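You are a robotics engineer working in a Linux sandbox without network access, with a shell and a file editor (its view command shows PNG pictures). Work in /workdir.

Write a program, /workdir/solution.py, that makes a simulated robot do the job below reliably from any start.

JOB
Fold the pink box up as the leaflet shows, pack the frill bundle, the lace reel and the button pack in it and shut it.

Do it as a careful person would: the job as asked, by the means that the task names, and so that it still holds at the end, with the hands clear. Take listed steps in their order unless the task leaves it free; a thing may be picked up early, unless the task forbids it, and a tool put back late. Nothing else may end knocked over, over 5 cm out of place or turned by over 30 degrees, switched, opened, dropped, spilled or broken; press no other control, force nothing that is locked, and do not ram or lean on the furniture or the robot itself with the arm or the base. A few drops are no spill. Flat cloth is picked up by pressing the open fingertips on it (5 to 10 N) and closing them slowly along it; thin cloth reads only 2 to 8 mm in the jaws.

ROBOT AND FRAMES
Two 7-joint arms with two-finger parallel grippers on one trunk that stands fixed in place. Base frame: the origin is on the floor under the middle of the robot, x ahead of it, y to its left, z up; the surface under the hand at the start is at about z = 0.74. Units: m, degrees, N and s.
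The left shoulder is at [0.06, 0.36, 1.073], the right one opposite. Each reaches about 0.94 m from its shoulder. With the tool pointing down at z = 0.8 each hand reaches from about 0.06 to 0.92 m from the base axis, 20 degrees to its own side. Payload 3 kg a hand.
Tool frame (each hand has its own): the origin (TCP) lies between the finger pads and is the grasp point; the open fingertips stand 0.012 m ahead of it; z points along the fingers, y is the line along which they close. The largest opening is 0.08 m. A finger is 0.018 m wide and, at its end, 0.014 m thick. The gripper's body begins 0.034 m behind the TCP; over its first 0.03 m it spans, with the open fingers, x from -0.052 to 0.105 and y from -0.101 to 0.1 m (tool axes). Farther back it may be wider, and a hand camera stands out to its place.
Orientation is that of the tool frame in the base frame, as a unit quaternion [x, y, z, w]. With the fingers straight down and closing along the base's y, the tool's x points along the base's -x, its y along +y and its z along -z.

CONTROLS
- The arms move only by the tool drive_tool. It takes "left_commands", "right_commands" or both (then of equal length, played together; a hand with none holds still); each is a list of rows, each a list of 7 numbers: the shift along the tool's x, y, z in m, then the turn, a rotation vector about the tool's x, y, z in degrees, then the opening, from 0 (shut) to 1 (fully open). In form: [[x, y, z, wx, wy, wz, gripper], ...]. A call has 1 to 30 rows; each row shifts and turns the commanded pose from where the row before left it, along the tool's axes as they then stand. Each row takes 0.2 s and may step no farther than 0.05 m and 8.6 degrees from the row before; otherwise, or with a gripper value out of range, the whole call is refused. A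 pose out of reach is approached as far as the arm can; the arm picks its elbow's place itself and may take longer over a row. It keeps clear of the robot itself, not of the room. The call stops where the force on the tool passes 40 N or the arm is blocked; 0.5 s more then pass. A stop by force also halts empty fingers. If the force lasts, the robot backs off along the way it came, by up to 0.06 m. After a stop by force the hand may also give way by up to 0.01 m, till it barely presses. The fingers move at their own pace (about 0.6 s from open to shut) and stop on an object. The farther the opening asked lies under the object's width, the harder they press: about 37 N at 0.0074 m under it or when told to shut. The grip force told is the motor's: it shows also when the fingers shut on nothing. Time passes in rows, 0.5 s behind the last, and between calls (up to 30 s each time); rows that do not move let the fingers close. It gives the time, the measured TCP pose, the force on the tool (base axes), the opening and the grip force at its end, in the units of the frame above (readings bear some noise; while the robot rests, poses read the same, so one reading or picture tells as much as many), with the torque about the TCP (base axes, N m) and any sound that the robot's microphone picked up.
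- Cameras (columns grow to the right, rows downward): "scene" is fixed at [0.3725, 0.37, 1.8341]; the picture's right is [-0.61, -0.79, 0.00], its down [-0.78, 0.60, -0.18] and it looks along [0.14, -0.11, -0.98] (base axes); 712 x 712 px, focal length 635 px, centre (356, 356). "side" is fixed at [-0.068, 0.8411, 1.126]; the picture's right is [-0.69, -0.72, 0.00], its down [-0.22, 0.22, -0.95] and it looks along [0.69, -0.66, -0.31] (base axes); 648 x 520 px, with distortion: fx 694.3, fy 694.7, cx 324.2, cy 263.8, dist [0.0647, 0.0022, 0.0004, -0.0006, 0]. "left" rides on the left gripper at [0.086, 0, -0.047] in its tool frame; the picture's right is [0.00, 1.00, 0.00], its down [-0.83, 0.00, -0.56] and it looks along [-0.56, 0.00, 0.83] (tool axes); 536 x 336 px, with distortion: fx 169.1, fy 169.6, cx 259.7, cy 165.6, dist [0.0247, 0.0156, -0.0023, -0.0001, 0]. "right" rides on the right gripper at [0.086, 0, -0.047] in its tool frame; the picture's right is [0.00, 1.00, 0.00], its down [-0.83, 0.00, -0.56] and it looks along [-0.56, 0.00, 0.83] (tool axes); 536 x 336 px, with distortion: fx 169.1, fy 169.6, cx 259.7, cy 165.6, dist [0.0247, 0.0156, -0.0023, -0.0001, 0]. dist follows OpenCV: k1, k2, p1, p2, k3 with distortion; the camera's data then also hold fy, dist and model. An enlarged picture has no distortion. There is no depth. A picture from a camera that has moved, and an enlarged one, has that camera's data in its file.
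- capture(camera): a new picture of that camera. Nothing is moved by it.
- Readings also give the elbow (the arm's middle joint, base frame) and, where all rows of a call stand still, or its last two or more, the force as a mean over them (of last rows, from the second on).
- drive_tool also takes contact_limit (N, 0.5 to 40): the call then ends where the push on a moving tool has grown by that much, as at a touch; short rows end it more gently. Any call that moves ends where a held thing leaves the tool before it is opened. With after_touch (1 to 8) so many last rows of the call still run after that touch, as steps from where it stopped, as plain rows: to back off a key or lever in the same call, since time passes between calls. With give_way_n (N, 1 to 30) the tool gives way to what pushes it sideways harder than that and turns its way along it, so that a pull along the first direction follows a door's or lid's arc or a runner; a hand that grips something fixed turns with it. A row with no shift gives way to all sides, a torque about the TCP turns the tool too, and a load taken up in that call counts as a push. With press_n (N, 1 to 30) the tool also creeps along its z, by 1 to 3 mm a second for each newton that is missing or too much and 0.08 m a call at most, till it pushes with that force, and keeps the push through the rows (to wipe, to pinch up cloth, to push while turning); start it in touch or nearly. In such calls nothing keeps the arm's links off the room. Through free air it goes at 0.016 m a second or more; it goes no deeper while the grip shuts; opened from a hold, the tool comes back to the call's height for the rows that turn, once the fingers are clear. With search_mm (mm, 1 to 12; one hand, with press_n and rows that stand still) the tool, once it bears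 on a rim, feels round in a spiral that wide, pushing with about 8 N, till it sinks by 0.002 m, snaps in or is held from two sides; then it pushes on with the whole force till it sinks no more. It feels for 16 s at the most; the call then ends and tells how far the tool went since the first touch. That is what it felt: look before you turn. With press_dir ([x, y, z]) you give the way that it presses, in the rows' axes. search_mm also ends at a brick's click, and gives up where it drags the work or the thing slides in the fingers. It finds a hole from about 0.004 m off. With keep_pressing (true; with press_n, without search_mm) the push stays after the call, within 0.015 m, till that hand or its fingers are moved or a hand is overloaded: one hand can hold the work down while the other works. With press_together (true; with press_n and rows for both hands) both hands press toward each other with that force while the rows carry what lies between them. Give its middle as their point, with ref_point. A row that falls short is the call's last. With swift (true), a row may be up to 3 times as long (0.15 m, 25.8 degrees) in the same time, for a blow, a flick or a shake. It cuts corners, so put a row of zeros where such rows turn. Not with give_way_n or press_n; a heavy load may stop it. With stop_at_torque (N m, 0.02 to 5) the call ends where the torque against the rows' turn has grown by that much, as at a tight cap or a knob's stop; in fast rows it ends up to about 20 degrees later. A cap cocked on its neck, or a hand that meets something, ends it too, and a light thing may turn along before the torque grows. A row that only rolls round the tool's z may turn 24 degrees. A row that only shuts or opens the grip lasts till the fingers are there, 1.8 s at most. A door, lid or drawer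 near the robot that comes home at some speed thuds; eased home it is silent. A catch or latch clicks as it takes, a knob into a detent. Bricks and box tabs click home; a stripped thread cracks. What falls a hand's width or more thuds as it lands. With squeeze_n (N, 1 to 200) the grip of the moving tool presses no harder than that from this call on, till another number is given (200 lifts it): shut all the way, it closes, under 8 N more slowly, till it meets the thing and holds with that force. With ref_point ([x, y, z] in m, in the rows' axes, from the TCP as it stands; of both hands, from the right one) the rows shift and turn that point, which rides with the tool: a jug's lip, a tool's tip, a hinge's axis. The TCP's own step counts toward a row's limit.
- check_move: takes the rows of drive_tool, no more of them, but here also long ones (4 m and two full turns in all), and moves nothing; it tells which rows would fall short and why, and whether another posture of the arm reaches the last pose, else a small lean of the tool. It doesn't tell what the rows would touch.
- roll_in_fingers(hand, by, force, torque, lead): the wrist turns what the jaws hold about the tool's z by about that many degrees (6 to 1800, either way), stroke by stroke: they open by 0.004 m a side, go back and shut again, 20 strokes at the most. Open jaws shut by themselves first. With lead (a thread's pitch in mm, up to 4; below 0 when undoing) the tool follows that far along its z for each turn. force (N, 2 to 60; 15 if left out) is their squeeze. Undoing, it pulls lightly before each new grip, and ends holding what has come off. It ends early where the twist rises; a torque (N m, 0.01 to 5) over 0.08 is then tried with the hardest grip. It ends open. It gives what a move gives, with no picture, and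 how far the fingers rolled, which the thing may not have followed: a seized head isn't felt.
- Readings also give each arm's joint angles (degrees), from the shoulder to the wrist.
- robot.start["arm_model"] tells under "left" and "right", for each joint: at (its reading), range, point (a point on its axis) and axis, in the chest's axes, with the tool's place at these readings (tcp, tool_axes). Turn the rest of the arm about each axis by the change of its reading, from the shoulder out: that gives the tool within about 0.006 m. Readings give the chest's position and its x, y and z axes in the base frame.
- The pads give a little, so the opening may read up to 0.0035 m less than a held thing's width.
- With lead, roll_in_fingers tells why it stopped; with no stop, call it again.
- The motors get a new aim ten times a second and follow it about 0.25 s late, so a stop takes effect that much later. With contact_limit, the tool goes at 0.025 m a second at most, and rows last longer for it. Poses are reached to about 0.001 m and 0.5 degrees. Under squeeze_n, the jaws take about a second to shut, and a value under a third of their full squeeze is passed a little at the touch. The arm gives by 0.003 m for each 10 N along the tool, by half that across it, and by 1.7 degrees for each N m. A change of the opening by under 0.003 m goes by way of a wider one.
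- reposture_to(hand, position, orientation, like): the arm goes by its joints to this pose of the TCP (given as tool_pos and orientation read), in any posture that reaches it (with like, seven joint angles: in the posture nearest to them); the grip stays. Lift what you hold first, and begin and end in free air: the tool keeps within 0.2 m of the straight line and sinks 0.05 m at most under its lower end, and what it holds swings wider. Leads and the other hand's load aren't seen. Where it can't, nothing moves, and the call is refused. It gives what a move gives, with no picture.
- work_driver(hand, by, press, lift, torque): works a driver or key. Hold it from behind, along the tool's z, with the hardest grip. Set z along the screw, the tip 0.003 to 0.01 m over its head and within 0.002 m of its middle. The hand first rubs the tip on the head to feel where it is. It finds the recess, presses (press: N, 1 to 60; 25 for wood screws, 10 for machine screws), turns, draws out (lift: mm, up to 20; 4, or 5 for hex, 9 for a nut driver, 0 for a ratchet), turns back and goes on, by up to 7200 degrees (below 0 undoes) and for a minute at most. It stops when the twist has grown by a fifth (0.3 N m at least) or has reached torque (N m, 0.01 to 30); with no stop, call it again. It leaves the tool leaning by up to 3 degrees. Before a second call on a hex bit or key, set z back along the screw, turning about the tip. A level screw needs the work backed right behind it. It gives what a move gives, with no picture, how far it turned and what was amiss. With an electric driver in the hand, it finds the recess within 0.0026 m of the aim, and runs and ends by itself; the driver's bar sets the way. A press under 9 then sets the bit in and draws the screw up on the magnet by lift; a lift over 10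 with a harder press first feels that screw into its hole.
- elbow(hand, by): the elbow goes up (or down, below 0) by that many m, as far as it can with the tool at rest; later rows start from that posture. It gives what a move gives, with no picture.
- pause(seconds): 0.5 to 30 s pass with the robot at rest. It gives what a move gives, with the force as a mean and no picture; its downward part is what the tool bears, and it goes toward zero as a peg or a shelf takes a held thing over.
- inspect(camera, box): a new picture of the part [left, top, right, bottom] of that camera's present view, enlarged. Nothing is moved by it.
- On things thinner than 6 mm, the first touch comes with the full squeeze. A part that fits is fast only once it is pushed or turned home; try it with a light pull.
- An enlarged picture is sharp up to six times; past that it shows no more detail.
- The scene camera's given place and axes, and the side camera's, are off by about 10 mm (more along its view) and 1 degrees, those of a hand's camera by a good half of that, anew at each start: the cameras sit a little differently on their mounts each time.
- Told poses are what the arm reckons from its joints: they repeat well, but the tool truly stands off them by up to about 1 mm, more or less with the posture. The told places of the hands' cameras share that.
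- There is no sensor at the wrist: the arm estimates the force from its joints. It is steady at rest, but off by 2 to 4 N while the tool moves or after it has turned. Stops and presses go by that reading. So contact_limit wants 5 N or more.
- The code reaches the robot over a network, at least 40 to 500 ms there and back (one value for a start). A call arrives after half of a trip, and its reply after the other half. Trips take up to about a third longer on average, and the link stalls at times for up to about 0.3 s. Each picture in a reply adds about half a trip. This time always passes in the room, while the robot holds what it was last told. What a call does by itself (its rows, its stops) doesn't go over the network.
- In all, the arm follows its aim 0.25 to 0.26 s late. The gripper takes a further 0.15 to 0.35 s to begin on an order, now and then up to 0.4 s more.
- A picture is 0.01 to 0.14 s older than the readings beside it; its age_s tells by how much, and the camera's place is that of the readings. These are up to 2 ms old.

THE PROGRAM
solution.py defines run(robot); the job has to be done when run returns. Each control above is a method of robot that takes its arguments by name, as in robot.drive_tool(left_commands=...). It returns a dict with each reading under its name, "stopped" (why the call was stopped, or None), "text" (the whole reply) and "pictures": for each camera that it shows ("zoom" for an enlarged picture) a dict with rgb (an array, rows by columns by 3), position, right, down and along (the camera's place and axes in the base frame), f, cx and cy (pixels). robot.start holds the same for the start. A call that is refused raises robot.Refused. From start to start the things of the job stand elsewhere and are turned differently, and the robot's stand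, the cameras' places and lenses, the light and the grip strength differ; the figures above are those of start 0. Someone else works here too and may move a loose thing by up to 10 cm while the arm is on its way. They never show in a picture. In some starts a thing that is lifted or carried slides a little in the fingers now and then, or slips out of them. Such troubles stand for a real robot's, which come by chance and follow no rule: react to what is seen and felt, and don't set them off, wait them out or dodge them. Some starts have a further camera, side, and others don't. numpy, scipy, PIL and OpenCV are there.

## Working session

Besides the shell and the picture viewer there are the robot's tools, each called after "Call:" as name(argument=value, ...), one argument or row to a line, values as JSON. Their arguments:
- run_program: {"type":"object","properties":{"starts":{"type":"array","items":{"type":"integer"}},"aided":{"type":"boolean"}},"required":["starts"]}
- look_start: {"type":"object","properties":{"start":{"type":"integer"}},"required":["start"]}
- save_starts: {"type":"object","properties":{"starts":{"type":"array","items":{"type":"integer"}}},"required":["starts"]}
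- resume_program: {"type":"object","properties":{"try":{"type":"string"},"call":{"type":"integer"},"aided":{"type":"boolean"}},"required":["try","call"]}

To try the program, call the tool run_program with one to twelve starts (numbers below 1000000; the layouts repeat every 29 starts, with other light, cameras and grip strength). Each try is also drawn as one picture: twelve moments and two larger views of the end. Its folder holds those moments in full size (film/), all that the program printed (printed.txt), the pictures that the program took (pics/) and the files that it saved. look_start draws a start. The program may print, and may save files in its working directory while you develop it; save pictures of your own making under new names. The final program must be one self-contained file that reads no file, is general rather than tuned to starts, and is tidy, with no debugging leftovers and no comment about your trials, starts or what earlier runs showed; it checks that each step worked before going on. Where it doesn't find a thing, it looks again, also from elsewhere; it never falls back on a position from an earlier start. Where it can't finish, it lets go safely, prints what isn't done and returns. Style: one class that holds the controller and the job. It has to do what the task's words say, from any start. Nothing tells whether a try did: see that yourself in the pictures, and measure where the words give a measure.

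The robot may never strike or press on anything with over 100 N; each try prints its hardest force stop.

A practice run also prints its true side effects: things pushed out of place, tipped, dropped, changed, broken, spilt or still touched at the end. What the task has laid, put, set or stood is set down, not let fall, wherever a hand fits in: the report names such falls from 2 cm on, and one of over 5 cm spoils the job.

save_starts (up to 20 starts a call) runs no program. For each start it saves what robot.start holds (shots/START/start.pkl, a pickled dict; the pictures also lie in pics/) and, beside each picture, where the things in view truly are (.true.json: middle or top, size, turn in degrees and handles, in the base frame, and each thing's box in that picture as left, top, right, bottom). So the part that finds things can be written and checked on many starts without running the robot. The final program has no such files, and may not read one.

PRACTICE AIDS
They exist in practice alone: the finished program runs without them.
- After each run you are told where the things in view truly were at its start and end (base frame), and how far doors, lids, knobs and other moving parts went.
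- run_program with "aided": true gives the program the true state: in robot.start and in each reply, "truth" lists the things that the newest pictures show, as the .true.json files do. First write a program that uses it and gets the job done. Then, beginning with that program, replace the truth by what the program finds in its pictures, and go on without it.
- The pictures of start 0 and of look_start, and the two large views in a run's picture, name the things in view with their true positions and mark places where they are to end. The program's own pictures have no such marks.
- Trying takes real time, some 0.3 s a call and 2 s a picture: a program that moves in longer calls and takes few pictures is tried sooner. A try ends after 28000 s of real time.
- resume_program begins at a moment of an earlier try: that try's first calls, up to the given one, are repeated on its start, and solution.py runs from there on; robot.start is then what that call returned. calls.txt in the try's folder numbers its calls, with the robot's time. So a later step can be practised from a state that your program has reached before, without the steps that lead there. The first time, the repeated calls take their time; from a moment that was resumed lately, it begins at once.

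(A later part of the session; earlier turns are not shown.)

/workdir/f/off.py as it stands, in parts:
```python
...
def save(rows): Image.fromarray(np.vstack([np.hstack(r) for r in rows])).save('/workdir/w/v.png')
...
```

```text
truly, at the end (base frame, m): pink box middle [0.515, 0.033, 0.741], turned -180.0 degrees; frill bundle middle [0.546, 0.051, 0.753], turned 4.0 degrees; pink box inside top [0.515, 0.032, 0.743], turned -180.0 degrees; lace reel middle [0.55, -0.01, 0.753], turned 20.0 degrees; button pack middle [0.466, 0.0, 0.753], turned 91.0 degrees; pink box wall top middle [0.515, 0.112, 0.795], turned to 80.9 degrees (shut 90.0, open 0.0); pink box front wall middle [0.515, 0.115, 0.768], turned to 89.5 degrees (shut 90.0, open 0.0); pink box inner wall middle [0.515, 0.108, 0.77], turned to 98.2 degrees (shut 90.0, open 0.0); pink box lid flap middle [0.515, 0.105, 0.77], turned to 89.1 degrees (shut 90.0, open 0.0); pink box left front ear middle [0.587, 0.112, 0.768], turned to 89.6 degrees (shut 90.0, open 0.0); pink box right front ear middle [0.442, 0.111, 0.768], turned to 89.6 degrees (shut 90.0, open 0.0); pink box lid middle [0.515, 0.028, 0.794], turned to 91.1 degrees (shut 90.0, open 0.0); pink box left lid wing middle [0.613, 0.032, 0.773], turned to 89.0 degrees (shut 90.0, open 0.0); pink box right lid wing middle [0.418, 0.031, 0.773], turned to 88.0 degrees (shut 90.0, open 0.0); pink box left side middle [0.617, 0.034, 0.768], turned to 89.6 degrees (shut 90.0, open 0.0); pink box right side middle [0.413, 0.033, 0.768], turned to 89.3 degrees (shut 90.0, open 0.0)
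truly, parts that move: pink box right side turns from 90 (shut) to 0 (open) degrees: 0 at the start, -1.5 to 143.4 on the way, 89.3 at the end; pink box right back ear turns from 90 (shut) to 0 (open) degrees: 0 at the start, -16 to 142.6 on the way, 89.6 at the end; pink box right front ear turns from 90 (shut) to 0 (open) degrees: -0 at the start, -15.6 to 142.4 on the way, 89.6 at the end; pink box back wall turns from 90 (shut) to 0 (open) degrees: -0 at the start, -1.9 to 90.5 on the way, 89.6 at the end; pink box front wall turns from 90 (shut) to 0 (open) degrees: -0 at the start, -0 to 90.5 on the way, 89.5 at the end; pink box right lid wing turns from 90 (shut) to 0 (open) degrees: 0 at the start, -1.4 to 146.3 on the way, 88 at the end; pink box lid flap turns from 90 (shut) to 0 (open) degrees: 0 at the start, -0.5 to 111.9 on the way, 89.1 at the end; pink box wall top turns from 90 (shut) to 0 (open) degrees: -0 at the start, -0 to 98.4 on the way, 80.9 at the end
Trying again, as stopped in row 6 (left hand): the force on the tool passed its limit at 40 N (the readings are from after the stop); the commanded pose is now the measured one.
The box is folded, packed and shut.

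start 2012: the program ran to its end; ended at 831 s after 431 calls; force stops 0; side effects: none; picture: runs/128_start2012/film.png
truly, at the start (base frame, m): pink box middle [0.634, 0.146, 0.741], turned 168.0 degrees; frill bundle middle [0.491, 0.358, 0.75], turned 25.0 degrees; pink box inside top [0.634, 0.145, 0.743], turned 168.0 degrees; lace reel middle [0.527, -0.444, 0.75], turned -95.0 degrees; button pack middle [0.677, -0.449, 0.75], turned 93.0 degrees; pink box lid flap middle [0.57, -0.157, 0.741], turned to 0.0 degrees (shut 90.0, open 0.0); pink box right side middle [0.509, 0.173, 0.741], turned to 0.0 degrees (shut 90.0, open 0.0); pink box front wall middle [0.657, 0.252, 0.741], turned to -0.0 degrees (shut 90.0, open 0.0); pink box right front ear middle [0.531, 0.278, 0.741], turned to -0.0 degrees (shut 90.0, open 0.0); pink box back wall middle [0.612, 0.04, 0.741], turned to -0.0 degrees (shut 90.0, open 0.0); pink box right back ear middle [0.487, 0.068, 0.741], turned to 0.0 degrees (shut 90.0, open 0.0); pink box wall top middle [0.663, 0.281, 0.741], turned to -0.0 degrees (shut 90.0, open 0.0); pink box right lid wing middle [0.475, -0.039, 0.741], turned to 0.0 degrees (shut 90.0, open 0.0); pink box inner wall middle [0.669, 0.31, 0.741], turned to -0.0 degrees (shut 90.0, open 0.0); pink box lid middle [0.59, -0.061, 0.741], turned to 0.0 degrees (shut 90.0, open 0.0); pink box left side middle [0.76, 0.12, 0.741], turned to 0.0 degrees (shut 90.0, open 0.0)
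truly, at the end (base frame, m): pink box middle [0.516, 0.032, 0.741], turned -180.0 degrees; frill bundle middle [0.546, 0.048, 0.753], turned -179.0 degrees; pink box inside top [0.516, 0.031, 0.743], turned -180.0 degrees; lace reel middle [0.552, -0.01, 0.753], turned 175.0 degrees; button pack middle [0.467, -0.002, 0.753], turned -89.0 degrees; pink box wall top middle [0.515, 0.111, 0.795], turned to 79.7 degrees (shut 90.0, open 0.0); pink box front wall middle [0.515, 0.114, 0.768], turned to 89.6 degrees (shut 90.0, open 0.0); pink box inner wall middle [0.515, 0.107, 0.77], turned to 99.4 degrees (shut 90.0, open 0.0); pink box lid flap middle [0.515, 0.103, 0.771], turned to 88.8 degrees (shut 90.0, open 0.0); pink box right front ear middle [0.443, 0.11, 0.768], turned to 89.6 degrees (shut 90.0, open 0.0); pink box left front ear middle [0.587, 0.111, 0.768], turned to 89.6 degrees (shut 90.0, open 0.0); pink box lid middle [0.516, 0.027, 0.794], turned to 91.3 degrees (shut 90.0, open 0.0); pink box right lid wing middle [0.418, 0.029, 0.773], turned to 88.0 degrees (shut 90.0, open 0.0); pink box left lid wing middle [0.613, 0.03, 0.773], turned to 88.6 degrees (shut 90.0, open 0.0); pink box right side middle [0.414, 0.031, 0.768], turned to 89.3 degrees (shut 90.0, open 0.0); pink box left side middle [0.617, 0.033, 0.768], turned to 89.7 degrees (shut 90.0, open 0.0)
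truly, parts that move: pink box lid flap turns from 90 (shut) to 0 (open) degrees: 0 at the start, -0.7 to 109.5 on the way, 88.8 at the end; pink box right side turns from 90 (shut) to 0 (open) degrees: 0 at the start, -1.4 to 144.6 on the way, 89.3 at the end; pink box front wall turns from 90 (shut) to 0 (open) degrees: -0 at the start, -0 to 90.5 on the way, 89.6 at the end; pink box right front ear turns from 90 (shut) to 0 (open) degrees: -0 at the start, -18.7 to 145.1 on the way, 89.6 at the end; pink box back wall turns from 90 (shut) to 0 (open) degrees: -0 at the start, -1.9 to 90.5 on the way, 89.3 at the end; pink box right back ear turns from 90 (shut) to 0 (open) degrees: 0 at the start, -19 to 141.3 on the way, 89.6 at the end; pink box wall top turns from 90 (shut) to 0 (open) degrees: -0 at the start, -0 to 98.1 on the way, 79.7 at the end; pink box right lid wing turns from 90 (shut) to 0 (open) degrees: 0 at the start, -0.7 to 146.9 on the way, 88 at the end
The box is folded, packed and shut.

start 2013: the program ran to its end; ended at 1127 s after 474 calls; force stops 0; side effects: none; picture: runs/128_start2013/film.png
truly, at the start (base frame, m): pink box middle [0.527, 0.117, 0.741], turned -179.0 degrees; frill bundle middle [0.369, 0.332, 0.75], turned -104.0 degrees; pink box inside top [0.527, 0.115, 0.743], turned -179.0 degrees; lace reel middle [0.513, -0.315, 0.75], turned 19.0 degrees; button pack middle [0.411, -0.267, 0.75], turned -13.0 degrees; pink box lid flap middle [0.533, -0.193, 0.741], turned to 0.0 degrees (shut 90.0, open 0.0); pink box lid middle [0.531, -0.094, 0.741], turned to 0.0 degrees (shut 90.0, open 0.0); pink box left lid wing middle [0.649, -0.096, 0.741], turned to 0.0 degrees (shut 90.0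, open 0.0); pink box right lid wing middle [0.414, -0.1, 0.741], turned to 0.0 degrees (shut 90.0, open 0.0); pink box left front ear middle [0.653, 0.227, 0.741], turned to -0.0 degrees (shut 90.0, open 0.0); pink box back wall middle [0.529, 0.009, 0.741], turned to -0.0 degrees (shut 90.0, open 0.0); pink box front wall middle [0.525, 0.225, 0.741], turned to -0.0 degrees (shut 90.0, open 0.0); pink box wall top middle [0.524, 0.255, 0.741], turned to -0.0 degrees (shut 90.0, open 0.0); pink box inner wall middle [0.524, 0.284, 0.741], turned to -0.0 degrees (shut 90.0, open 0.0); pink box left side middle [0.655, 0.119, 0.741], turned to 0.0 degrees (shut 90.0, open 0.0); pink box left back ear middle [0.657, 0.012, 0.741], turned to 0.0 degrees (shut 90.0, open 0.0)
truly, at the end (base frame, m): pink box middle [0.478, 0.036, 0.741], turned -180.0 degrees; frill bundle middle [0.509, 0.054, 0.753], turned 2.0 degrees; pink box inside top [0.478, 0.035, 0.743], turned -180.0 degrees; lace reel middle [0.514, -0.007, 0.753], turned -132.0 degrees; button pack middle [0.43, 0.002, 0.753], turned -90.0 degrees; pink box wall top middle [0.478, 0.115, 0.795], turned to 81.7 degrees (shut 90.0, open 0.0); pink box front wall middle [0.478, 0.118, 0.768], turned to 89.5 degrees (shut 90.0, open 0.0); pink box inner wall middle [0.478, 0.111, 0.769], turned to 97.4 degrees (shut 90.0, open 0.0); pink box lid flap middle [0.478, 0.108, 0.771], turned to 89.5 degrees (shut 90.0, open 0.0); pink box left front ear middle [0.55, 0.115, 0.768], turned to 89.6 degrees (shut 90.0, open 0.0); pink box right front ear middle [0.406, 0.115, 0.768], turned to 89.6 degrees (shut 90.0, open 0.0); pink box lid middle [0.478, 0.031, 0.794], turned to 90.7 degrees (shut 90.0, open 0.0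); pink box left lid wing middle [0.576, 0.035, 0.773], turned to 88.4 degrees (shut 90.0, open 0.0); pink box right lid wing middle [0.381, 0.034, 0.773], turned to 88.0 degrees (shut 90.0, open 0.0); pink box left side middle [0.58, 0.037, 0.768], turned to 89.7 degrees (shut 90.0, open 0.0); pink box right side middle [0.376, 0.036, 0.768], turned to 89.3 degrees (shut 90.0, open 0.0)
truly, parts that move: pink box lid flap turns from 90 (shut) to 0 (open) degrees: 0 at the start, 0 to 114.4 on the way, 89.5 at the end; pink box lid turns from 90 (shut) to 0 (open) degrees: 0 at the start, -2 to 90.7 on the way, 90.7 at the end; pink box left lid wing turns from 90 (shut) to 0 (open) degrees: 0 at the start, -0.1 to 150.2 on the way, 88.4 at the end; pink box right lid wing turns from 90 (shut) to 0 (open) degrees: 0 at the start, -0.1 to 149.4 on the way, 88 at the end; pink box left front ear turns from 90 (shut) to 0 (open) degrees: -0 at the start, -23.7 to 144.5 on the way, 89.6 at the end; pink box back wall turns from 90 (shut) to 0 (open) degrees: -0 at the start, -1.9 to 90.5 on the way, 89.9 at the end; pink box front wall turns from 90 (shut) to 0 (open) degrees: -0 at the start, -0.1 to 90.5 on the way, 89.5 at the end; pink box wall top turns from 90 (shut) to 0 (open) degrees: -0 at the start, -0 to 98 on the way, 81.7 at the end
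The box is folded, packed and shut.

start 2014: the program ran to its end; ended at 964 s after 474 calls; force stops 0; side effects: none; picture: runs/128_start2014/film.png
truly, at the start (base frame, m): pink box middle [0.474, 0.096, 0.741], turned 170.0 degrees; frill bundle middle [0.342, 0.371, 0.75], turned -108.0 degrees; pink box inside top [0.474, 0.095, 0.743], turned 170.0 degrees; lace reel middle [0.342, -0.343, 0.75], turned 171.0 degrees; button pack middle [0.434, -0.367, 0.75], turned 140.0 degrees; pink box lid flap middle [0.42, -0.209, 0.741], turned to 0.0 degrees (shut 90.0, open 0.0); pink box lid middle [0.437, -0.112, 0.741], turned to 0.0 degrees (shut 90.0, open 0.0); pink box left lid wing middle [0.552, -0.136, 0.741], turned to 0.0 degrees (shut 90.0, open 0.0); pink box left front ear middle [0.619, 0.18, 0.741], turned to -0.0 degrees (shut 90.0, open 0.0); pink box wall top middle [0.498, 0.232, 0.741], turned to -0.0 degrees (shut 90.0, open 0.0); pink box front wall middle [0.493, 0.203, 0.741], turned to -0.0 degrees (shut 90.0, open 0.0); pink box inner wall middle [0.504, 0.261, 0.741], turned to -0.0 degrees (shut 90.0, open 0.0); pink box right lid wing middle [0.321, -0.094, 0.741], turned to 0.0 degrees (shut 90.0, open 0.0); pink box left side middle [0.601, 0.074, 0.741], turned to 0.0 degrees (shut 90.0, open 0.0); pink box back wall middle [0.455, -0.01, 0.741], turned to -0.0 degrees (shut 90.0, open 0.0); pink box left back ear middle [0.582, -0.032, 0.741], turned to 0.0 degrees (shut 90.0, open 0.0)
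truly, at the end (base frame, m): pink box middle [0.466, 0.032, 0.741], turned -180.0 degrees; frill bundle middle [0.497, 0.049, 0.753], turned 0.0 degrees; pink box inside top [0.466, 0.03, 0.743], turned -180.0 degrees; lace reel middle [0.501, -0.011, 0.753], turned 82.0 degrees; button pack middle [0.416, 0.0, 0.753], turned 91.0 degrees; pink box wall top middle [0.465, 0.11, 0.795], turned to 79.8 degrees (shut 90.0, open 0.0); pink box front wall middle [0.465, 0.113, 0.768], turned to 89.6 degrees (shut 90.0, open 0.0); pink box inner wall middle [0.465, 0.106, 0.77], turned to 99.3 degrees (shut 90.0, open 0.0); pink box lid flap middle [0.465, 0.103, 0.771], turned to 89.9 degrees (shut 90.0, open 0.0); pink box right front ear middle [0.392, 0.109, 0.768], turned to 89.6 degrees (shut 90.0, open 0.0); pink box left front ear middle [0.537, 0.111, 0.768], turned to 89.6 degrees (shut 90.0, open 0.0); pink box lid middle [0.466, 0.027, 0.794], turned to 90.3 degrees (shut 90.0, open 0.0); pink box right lid wing middle [0.368, 0.029, 0.773], turned to 88.0 degrees (shut 90.0, open 0.0); pink box left lid wing middle [0.563, 0.031, 0.773], turned to 88.4 degrees (shut 90.0, open 0.0); pink box right side middle [0.364, 0.031, 0.768], turned to 89.3 degrees (shut 90.0, open 0.0); pink box left side middle [0.567, 0.032, 0.768], turned to 89.7 degrees (shut 90.0, open 0.0)
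truly, parts that move: pink box lid flap turns from 90 (shut) to 0 (open) degrees: 0 at the start, -1.9 to 111.6 on the way, 89.9 at the end; pink box lid turns from 90 (shut) to 0 (open) degrees: 0 at the start, -0.7 to 90.3 on the way, 90.3 at the end; pink box left lid wing turns from 90 (shut) to 0 (open) degrees: 0 at the start, -0.1 to 150.6 on the way, 88.4 at the end; pink box left front ear turns from 90 (shut) to 0 (open) degrees: -0 at the start, -27.9 to 144.6 on the way, 89.6 at the end; pink box wall top turns from 90 (shut) to 0 (open) degrees: -0 at the start, -0 to 98.1 on the way, 79.8 at the end; pink box front wall turns from 90 (shut) to 0 (open) degrees: -0 at the start, -0 to 90.5 on the way, 89.6 at the end; pink box inner wall turns from 90 (shut) to 0 (open) degrees: -0 at the start, -0 to 110.8 on the way, 99.3 at the end; pink box right lid wing turns from 90 (shut) to 0 (open) degrees: 0 at the start, -0.1 to 144.2 on the way, 88 at the end
The box is folded, packed and shut.

start 2015: the program ran to its end; ended at 1007 s after 454 calls; force stops 0; side effects: none; picture: runs/128_start2015/film.png
truly, at the start (base frame, m): pink box middle [0.583, 0.101, 0.741], turned 167.0 degrees; frill bundle middle [0.549, 0.468, 0.75], turned 12.0 degrees; pink box inside top [0.583, 0.1, 0.743], turned 167.0 degrees; lace reel middle [0.625, -0.324, 0.75], turned 126.0 degrees; button pack middle [0.593, -0.42, 0.75], turned -153.0 degrees; pink box lid flap middle [0.514, -0.201, 0.741], turned to 0.0 degrees (shut 90.0, open 0.0); pink box lid middle [0.536, -0.105, 0.741], turned to 0.0 degrees (shut 90.0, open 0.0); pink box right lid wing middle [0.421, -0.082, 0.741], turned to 0.0 degrees (shut 90.0, open 0.0); pink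 box right front ear middle [0.482, 0.235, 0.741], turned to -0.0 degrees (shut 90.0, open 0.0); pink box front wall middle [0.607, 0.207, 0.741], turned to -0.0 degrees (shut 90.0, open 0.0); pink box right side middle [0.458, 0.13, 0.741], turned to 0.0 degrees (shut 90.0, open 0.0); pink box wall top middle [0.614, 0.236, 0.741], turned to -0.0 degrees (shut 90.0, open 0.0); pink box inner wall middle [0.62, 0.265, 0.741], turned to -0.0 degrees (shut 90.0, open 0.0); pink box left lid wing middle [0.65, -0.134, 0.741], turned to 0.0 degrees (shut 90.0, open 0.0); pink box right back ear middle [0.434, 0.025, 0.741], turned to 0.0 degrees (shut 90.0, open 0.0); pink box back wall middle [0.559, -0.004, 0.741], turned to -0.0 degrees (shut 90.0, open 0.0)
truly, at the end (base frame, m): pink box middle [0.48, 0.032, 0.741], turned 180.0 degrees; frill bundle middle [0.512, 0.05, 0.753], turned -179.0 degrees; pink box inside top [0.48, 0.031, 0.743], turned 180.0 degrees; lace reel middle [0.516, -0.008, 0.753], turned -83.0 degrees; button pack middle [0.43, 0.001, 0.753], turned 90.0 degrees; pink box wall top middle [0.48, 0.111, 0.795], turned to 80.4 degrees (shut 90.0, open 0.0); pink box front wall middle [0.48, 0.114, 0.768], turned to 89.5 degrees (shut 90.0, open 0.0); pink box inner wall middle [0.48, 0.107, 0.77], turned to 98.7 degrees (shut 90.0, open 0.0); pink box lid flap middle [0.48, 0.104, 0.771], turned to 89.5 degrees (shut 90.0, open 0.0); pink box left front ear middle [0.552, 0.111, 0.768], turned to 89.6 degrees (shut 90.0, open 0.0); pink box right front ear middle [0.407, 0.111, 0.768], turned to 89.6 degrees (shut 90.0, open 0.0); pink box lid middle [0.48, 0.027, 0.794], turned to 90.6 degrees (shut 90.0, open 0.0); pink box left lid wing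 middle [0.577, 0.03, 0.773], turned to 88.9 degrees (shut 90.0, open 0.0); pink box right lid wing middle [0.382, 0.03, 0.773], turned to 88.0 degrees (shut 90.0, open 0.0); pink box left side middle [0.581, 0.032, 0.768], turned to 89.7 degrees (shut 90.0, open 0.0); pink box right side middle [0.378, 0.032, 0.768], turned to 89.3 degrees (shut 90.0, open 0.0)
truly, parts that move: pink box lid flap turns from 90 (shut) to 0 (open) degrees: 0 at the start, 0 to 114.4 on the way, 89.5 at the end; pink box lid turns from 90 (shut) to 0 (open) degrees: 0 at the start, -1.8 to 90.6 on the way, 90.6 at the end; pink box right lid wing turns from 90 (shut) to 0 (open) degrees: 0 at the start, -0.1 to 147.1 on the way, 88 at the end; pink box right front ear turns from 90 (shut) to 0 (open) degrees: -0 at the start, -20.4 to 142.7 on the way, 89.6 at the end; pink box front wall turns from 90 (shut) to 0 (open) degrees: -0 at the start, -0 to 90.5 on the way, 89.5 at the end; pink box right side turns from 90 (shut) to 0 (open) degrees: 0 at the start, -0.2 to 145.2 on the way, 89.3 at the end; pink box wall top turns from 90 (shut) to 0 (open) degrees: -0 at the start, -0 to 98.2 on the way, 80.4 at the end; pink box inner wall turns from 90 (shut) to 0 (open) degrees: -0 at the start, -0 to 108.9 on the way, 98.7 at the end
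Trying again, as the button pack slipped from the fingers.
Nothing was put back, as the button pack slipped from the fingers.
The box is folded, packed and shut.

start 2016: the program ran to its end; ended at 950 s after 461 calls; force stops 1, the hardest at 40 N; side effects: none; picture: runs/128_start2016/film.png
truly, at the start (base frame, m): pink box middle [0.461, -0.08, 0.741], turned 24.0 degrees; frill bundle middle [0.507, 0.34, 0.75], turned 96.0 degrees; pink box inside top [0.461, -0.078, 0.743], turned 24.0 degrees; lace reel middle [0.499, -0.544, 0.75], turned -15.0 degrees; button pack middle [0.4, -0.47, 0.75], turned -50.0 degrees; pink box right side middle [0.579, -0.028, 0.741], turned to 0.0 degrees (shut 90.0, open 0.0); pink box right back ear middle [0.535, 0.071, 0.741], turned to 0.0 degrees (shut 90.0, open 0.0); box leaflet middle [0.815, -0.066, 0.873], turned -103.0 degrees; pink box right front ear middle [0.622, -0.126, 0.741], turned to -0.0 degrees (shut 90.0, open 0.0); pink box right lid wing middle [0.482, 0.164, 0.741], turned to 0.0 degrees (shut 90.0, open 0.0); pink box back wall middle [0.418, 0.019, 0.741], turned to -0.0 degrees (shut 90.0, open 0.0); pink box left front ear middle [0.388, -0.23, 0.741], turned to -0.0 degrees (shut 90.0, open 0.0); pink box front wall middle [0.505, -0.179, 0.741], turned to -0.0 degrees (shut 90.0, open 0.0); pink box wall top middle [0.518, -0.206, 0.741], turned to -0.0 degrees (shut 90.0, open 0.0); pink box lid middle [0.376, 0.113, 0.741], turned to 0.0 degrees (shut 90.0, open 0.0); pink box inner wall middle [0.53, -0.233, 0.741], turned to -0.0 degrees (shut 90.0, open 0.0)
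truly, at the end (base frame, m): pink box middle [0.48, -0.036, 0.741], turned -1.0 degrees; frill bundle middle [0.51, -0.052, 0.753], turned -180.0 degrees; pink box inside top [0.48, -0.034, 0.743], turned -1.0 degrees; lace reel middle [0.518, 0.008, 0.753], turned 75.0 degrees; button pack middle [0.433, -0.003, 0.753], turned -91.0 degrees; pink box wall top middle [0.479, -0.114, 0.795], turned to 80.8 degrees (shut 90.0, open 0.0); pink box front wall middle [0.479, -0.117, 0.768], turned to 89.5 degrees (shut 90.0, open 0.0); pink box inner wall middle [0.48, -0.11, 0.77], turned to 98.3 degrees (shut 90.0, open 0.0); pink box lid flap middle [0.48, -0.107, 0.771], turned to 89.7 degrees (shut 90.0, open 0.0); pink box right front ear middle [0.552, -0.115, 0.768], turned to 89.6 degrees (shut 90.0, open 0.0); pink box left front ear middle [0.407, -0.113, 0.768], turned to 89.6 degrees (shut 90.0, open 0.0); pink box lid middle [0.48, -0.03, 0.794], turned to 90.5 degrees (shut 90.0, open 0.0); pink box right lid wing middle [0.578, -0.035, 0.774], turned to 88.0 degrees (shut 90.0, open 0.0); pink box left lid wing middle [0.383, -0.032, 0.774], turned to 88.0 degrees (shut 90.0, open 0.0); pink box right side middle [0.582, -0.037, 0.768], turned to 89.7 degrees (shut 90.0, open 0.0); pink box left side middle [0.379, -0.034, 0.768], turned to 89.3 degrees (shut 90.0, open 0.0)
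truly, parts that move: pink box right side turns from 90 (shut) to 0 (open) degrees: 0 at the start, 0 to 145.1 on the way, 89.7 at the end; pink box right back ear turns from 90 (shut) to 0 (open) degrees: 0 at the start, -24.5 to 140.7 on the way, 89.6 at the end; pink box right front ear turns from 90 (shut) to 0 (open) degrees: -0 at the start, -24.6 to 144.3 on the way, 89.6 at the end; pink box right lid wing turns from 90 (shut) to 0 (open) degrees: 0 at the start, -0.1 to 149.4 on the way, 88 at the end; pink box back wall turns from 90 (shut) to 0 (open) degrees: -0 at the start, -1.9 to 90.5 on the way, 89.8 at the end; pink box left front ear turns from 90 (shut) to 0 (open) degrees: -0 at the start, -23 to 142.1 on the way, 89.6 at the end; pink box front wall turns from 90 (shut) to 0 (open) degrees: -0 at the start, -0 to 90.5 on the way, 89.5 at the end; pink box wall top turns from 90 (shut) to 0 (open) degrees: -0 at the start, -0 to 98.2 on the way, 80.8 at the end
Trying again, as stopped in row 14 (right hand): the force on the tool passed its limit at 40 N (the readings are from after the stop); the commanded pose is now the measured one.
The box is folded, packed and shut.

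start 2017: the program ran to its end; ended at 909 s after 466 calls; force stops 0; side effects: none; picture: runs/128_start2017/film.png
truly, at the start (base frame, m): pink box middle [0.584, 0.206, 0.741], turned -171.0 degrees; frill bundle middle [0.424, 0.434, 0.75], turned -172.0 degrees; pink box inside top [0.584, 0.204, 0.743], turned -171.0 degrees; lace reel middle [0.445, -0.236, 0.75], turned -70.0 degrees; button pack middle [0.568, -0.343, 0.75], turned 8.0 degrees; pink box lid flap middle [0.631, -0.1, 0.741], turned to 0.0 degrees (shut 90.0, open 0.0); pink box right lid wing middle [0.501, -0.024, 0.741], turned to 0.0 degrees (shut 90.0, open 0.0); pink box lid middle [0.616, -0.003, 0.741], turned to 0.0 degrees (shut 90.0, open 0.0); pink box right front ear middle [0.441, 0.293, 0.741], turned to -0.0 degrees (shut 90.0, open 0.0); pink box front wall middle [0.567, 0.313, 0.741], turned to -0.0 degrees (shut 90.0, open 0.0); pink box wall top middle [0.563, 0.342, 0.741], turned to -0.0 degrees (shut 90.0, open 0.0); pink box inner wall middle [0.558, 0.371, 0.741], turned to -0.0 degrees (shut 90.0, open 0.0); pink box right back ear middle [0.474, 0.08, 0.741], turned to 0.0 degrees (shut 90.0, open 0.0); pink box right side middle [0.457, 0.186, 0.741], turned to 0.0 degrees (shut 90.0, open 0.0); pink box back wall middle [0.6, 0.099, 0.741], turned to -0.0 degrees (shut 90.0, open 0.0); pink box left lid wing middle [0.733, 0.012, 0.741], turned to 0.0 degrees (shut 90.0, open 0.0)
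truly, at the end (base frame, m): pink box middle [0.479, 0.034, 0.741], turned -180.0 degrees; frill bundle middle [0.51, 0.052, 0.753], turned 2.0 degrees; pink box inside top [0.479, 0.033, 0.743], turned -180.0 degrees; lace reel middle [0.516, -0.008, 0.753], turned -159.0 degrees; button pack middle [0.431, 0.004, 0.753], turned -89.0 degrees; pink box wall top middle [0.479, 0.113, 0.795], turned to 80.8 degrees (shut 90.0, open 0.0); pink box front wall middle [0.479, 0.116, 0.768], turned to 89.5 degrees (shut 90.0, open 0.0); pink box inner wall middle [0.479, 0.109, 0.77], turned to 98.3 degrees (shut 90.0, open 0.0); pink box lid flap middle [0.479, 0.106, 0.771], turned to 89.6 degrees (shut 90.0, open 0.0); pink box left front ear middle [0.551, 0.113, 0.768], turned to 89.6 degrees (shut 90.0, open 0.0); pink box right front ear middle [0.406, 0.112, 0.768], turned to 89.6 degrees (shut 90.0, open 0.0); pink box lid middle [0.479, 0.029, 0.794], turned to 90.6 degrees (shut 90.0, open 0.0); pink box left lid wing middle [0.577, 0.033, 0.773], turned to 88.6 degrees (shut 90.0, open 0.0); pink box right lid wing middle [0.382, 0.032, 0.774], turned to 88.0 degrees (shut 90.0, open 0.0); pink box left side middle [0.581, 0.035, 0.768], turned to 89.6 degrees (shut 90.0, open 0.0); pink box right side middle [0.377, 0.034, 0.768], turned to 89.3 degrees (shut 90.0, open 0.0)
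truly, parts that move: pink box lid flap turns from 90 (shut) to 0 (open) degrees: 0 at the start, 0 to 114.1 on the way, 89.6 at the end; pink box right lid wing turns from 90 (shut) to 0 (open) degrees: 0 at the start, -0.1 to 149.5 on the way, 88 at the end; pink box lid turns from 90 (shut) to 0 (open) degrees: 0 at the start, -1.9 to 90.6 on the way, 90.6 at the end; pink box right front ear turns from 90 (shut) to 0 (open) degrees: -0 at the start, -20.5 to 142.8 on the way, 89.6 at the end; pink box front wall turns from 90 (shut) to 0 (open) degrees: -0 at the start, -0 to 90.5 on the way, 89.5 at the end; pink box wall top turns from 90 (shut) to 0 (open) degrees: -0 at the start, -0 to 98.2 on the way, 80.8 at the end; pink box inner wall turns from 90 (shut) to 0 (open) degrees: -0 at the start, -0 to 110.1 on the way, 98.3 at the end; pink box right back ear turns from 90 (shut) to 0 (open) degrees: 0 at the start, -20.7 to 142.2 on the way, 89.6 at the end
The box is folded, packed and shut.
```

View /workdir/runs/128_start2010/film.png

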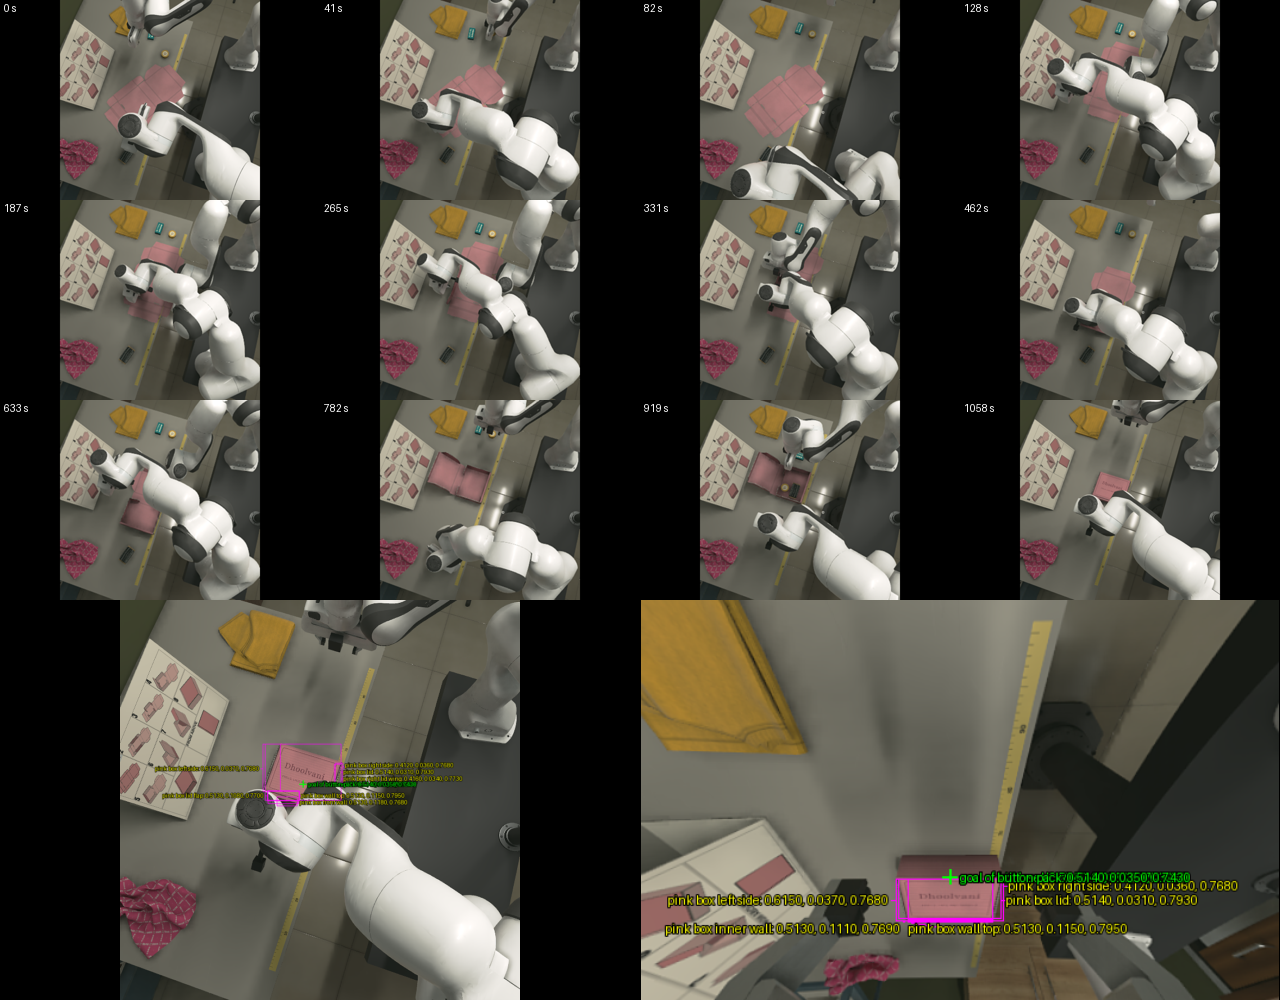

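```bash
cd /workdir; cmp solution.py w/final_v2.py && cmp solution.py runs/128_start2010/solution.py && echo same; grep -n "open(\|truth\|pickle\|import " solution.py; grep -c "^class " solution.py; python3 - <<'P'
import re,glob
s=open('/workdir/solution.py').read()
for n in re.findall(r'def (\w+)',s)+re.findall(r'^([A-Z_]+) =',s,re.M):
    if len(re.findall(r'\b'+n+r'\b',s))<2: print('unused',n)
from PIL import Image
ds=sorted(glob.glob('/workdir/runs/128_*'))
print(sorted(glob.glob(ds[0]+'/film/*')))
W=Image.new('RGB',(4*420,3*340))
for i,d in enumerate(ds):
    f=sorted(glob.glob(d+'/film/*.png'))[-1]
    m=Image.open(f).convert('RGB'); m.thumbnail((420,340)); W.paste(m,(420*(i%4),340*(i//4)))
W.save('/tmp/ends.png')
P
```

```text
same
7:import re
9:import cv2
10:import numpy as np
11:from scipy import ndimage
12:from scipy.spatial.transform import Rotation
1
unused __init__
['/workdir/runs/128_start2006/film/00_0s.png', '/workdir/runs/128_start2006/film/01_43s.png', '/workdir/runs/128_start2006/film/02_85s.png', '/workdir/runs/128_start2006/film/03_116s.png', '/workdir/runs/128_start2006/film/04_166s.png', '/workdir/runs/128_start2006/film/05_234s.png', '/workdir/runs/128_start2006/film/06_328s.png', '/workdir/runs/128_start2006/film/07_454s.png', '/workdir/runs/128_start2006/film/08_630s.png', '/workdir/runs/128_start2006/film/09_745s.png', '/workdir/runs/128_start2006/film/10_870s.png', '/workdir/runs/128_start2006/film/11_1001s.png']
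```

View /tmp/ends.png

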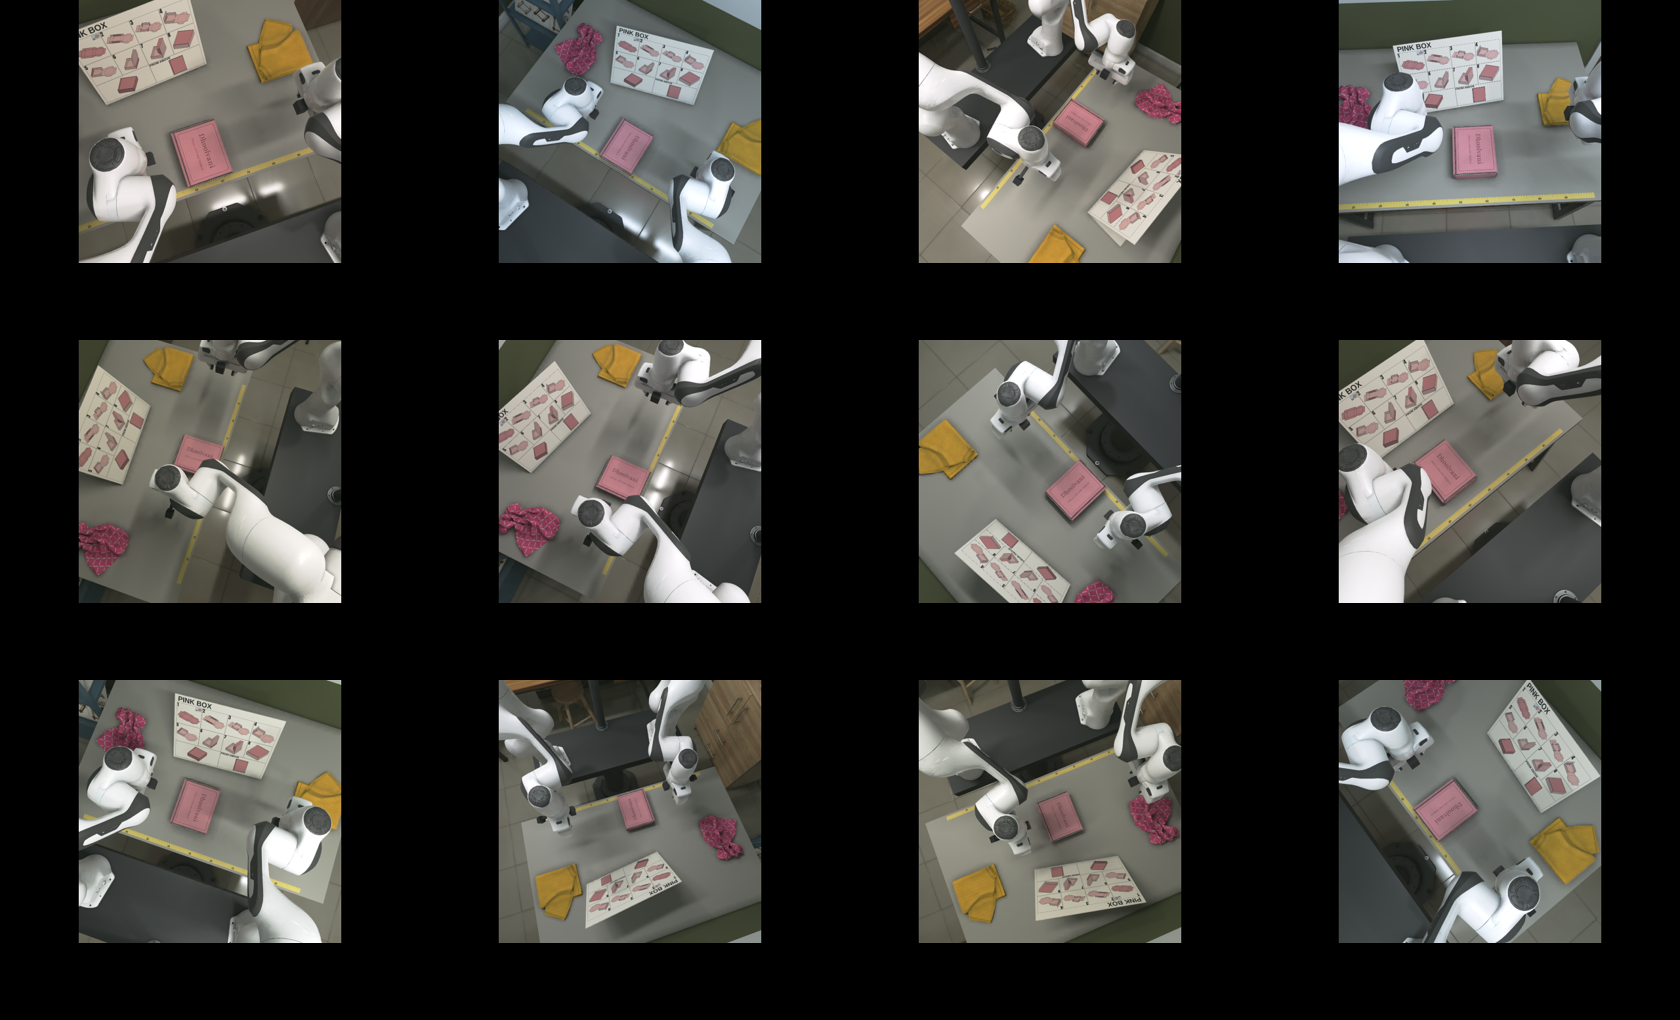

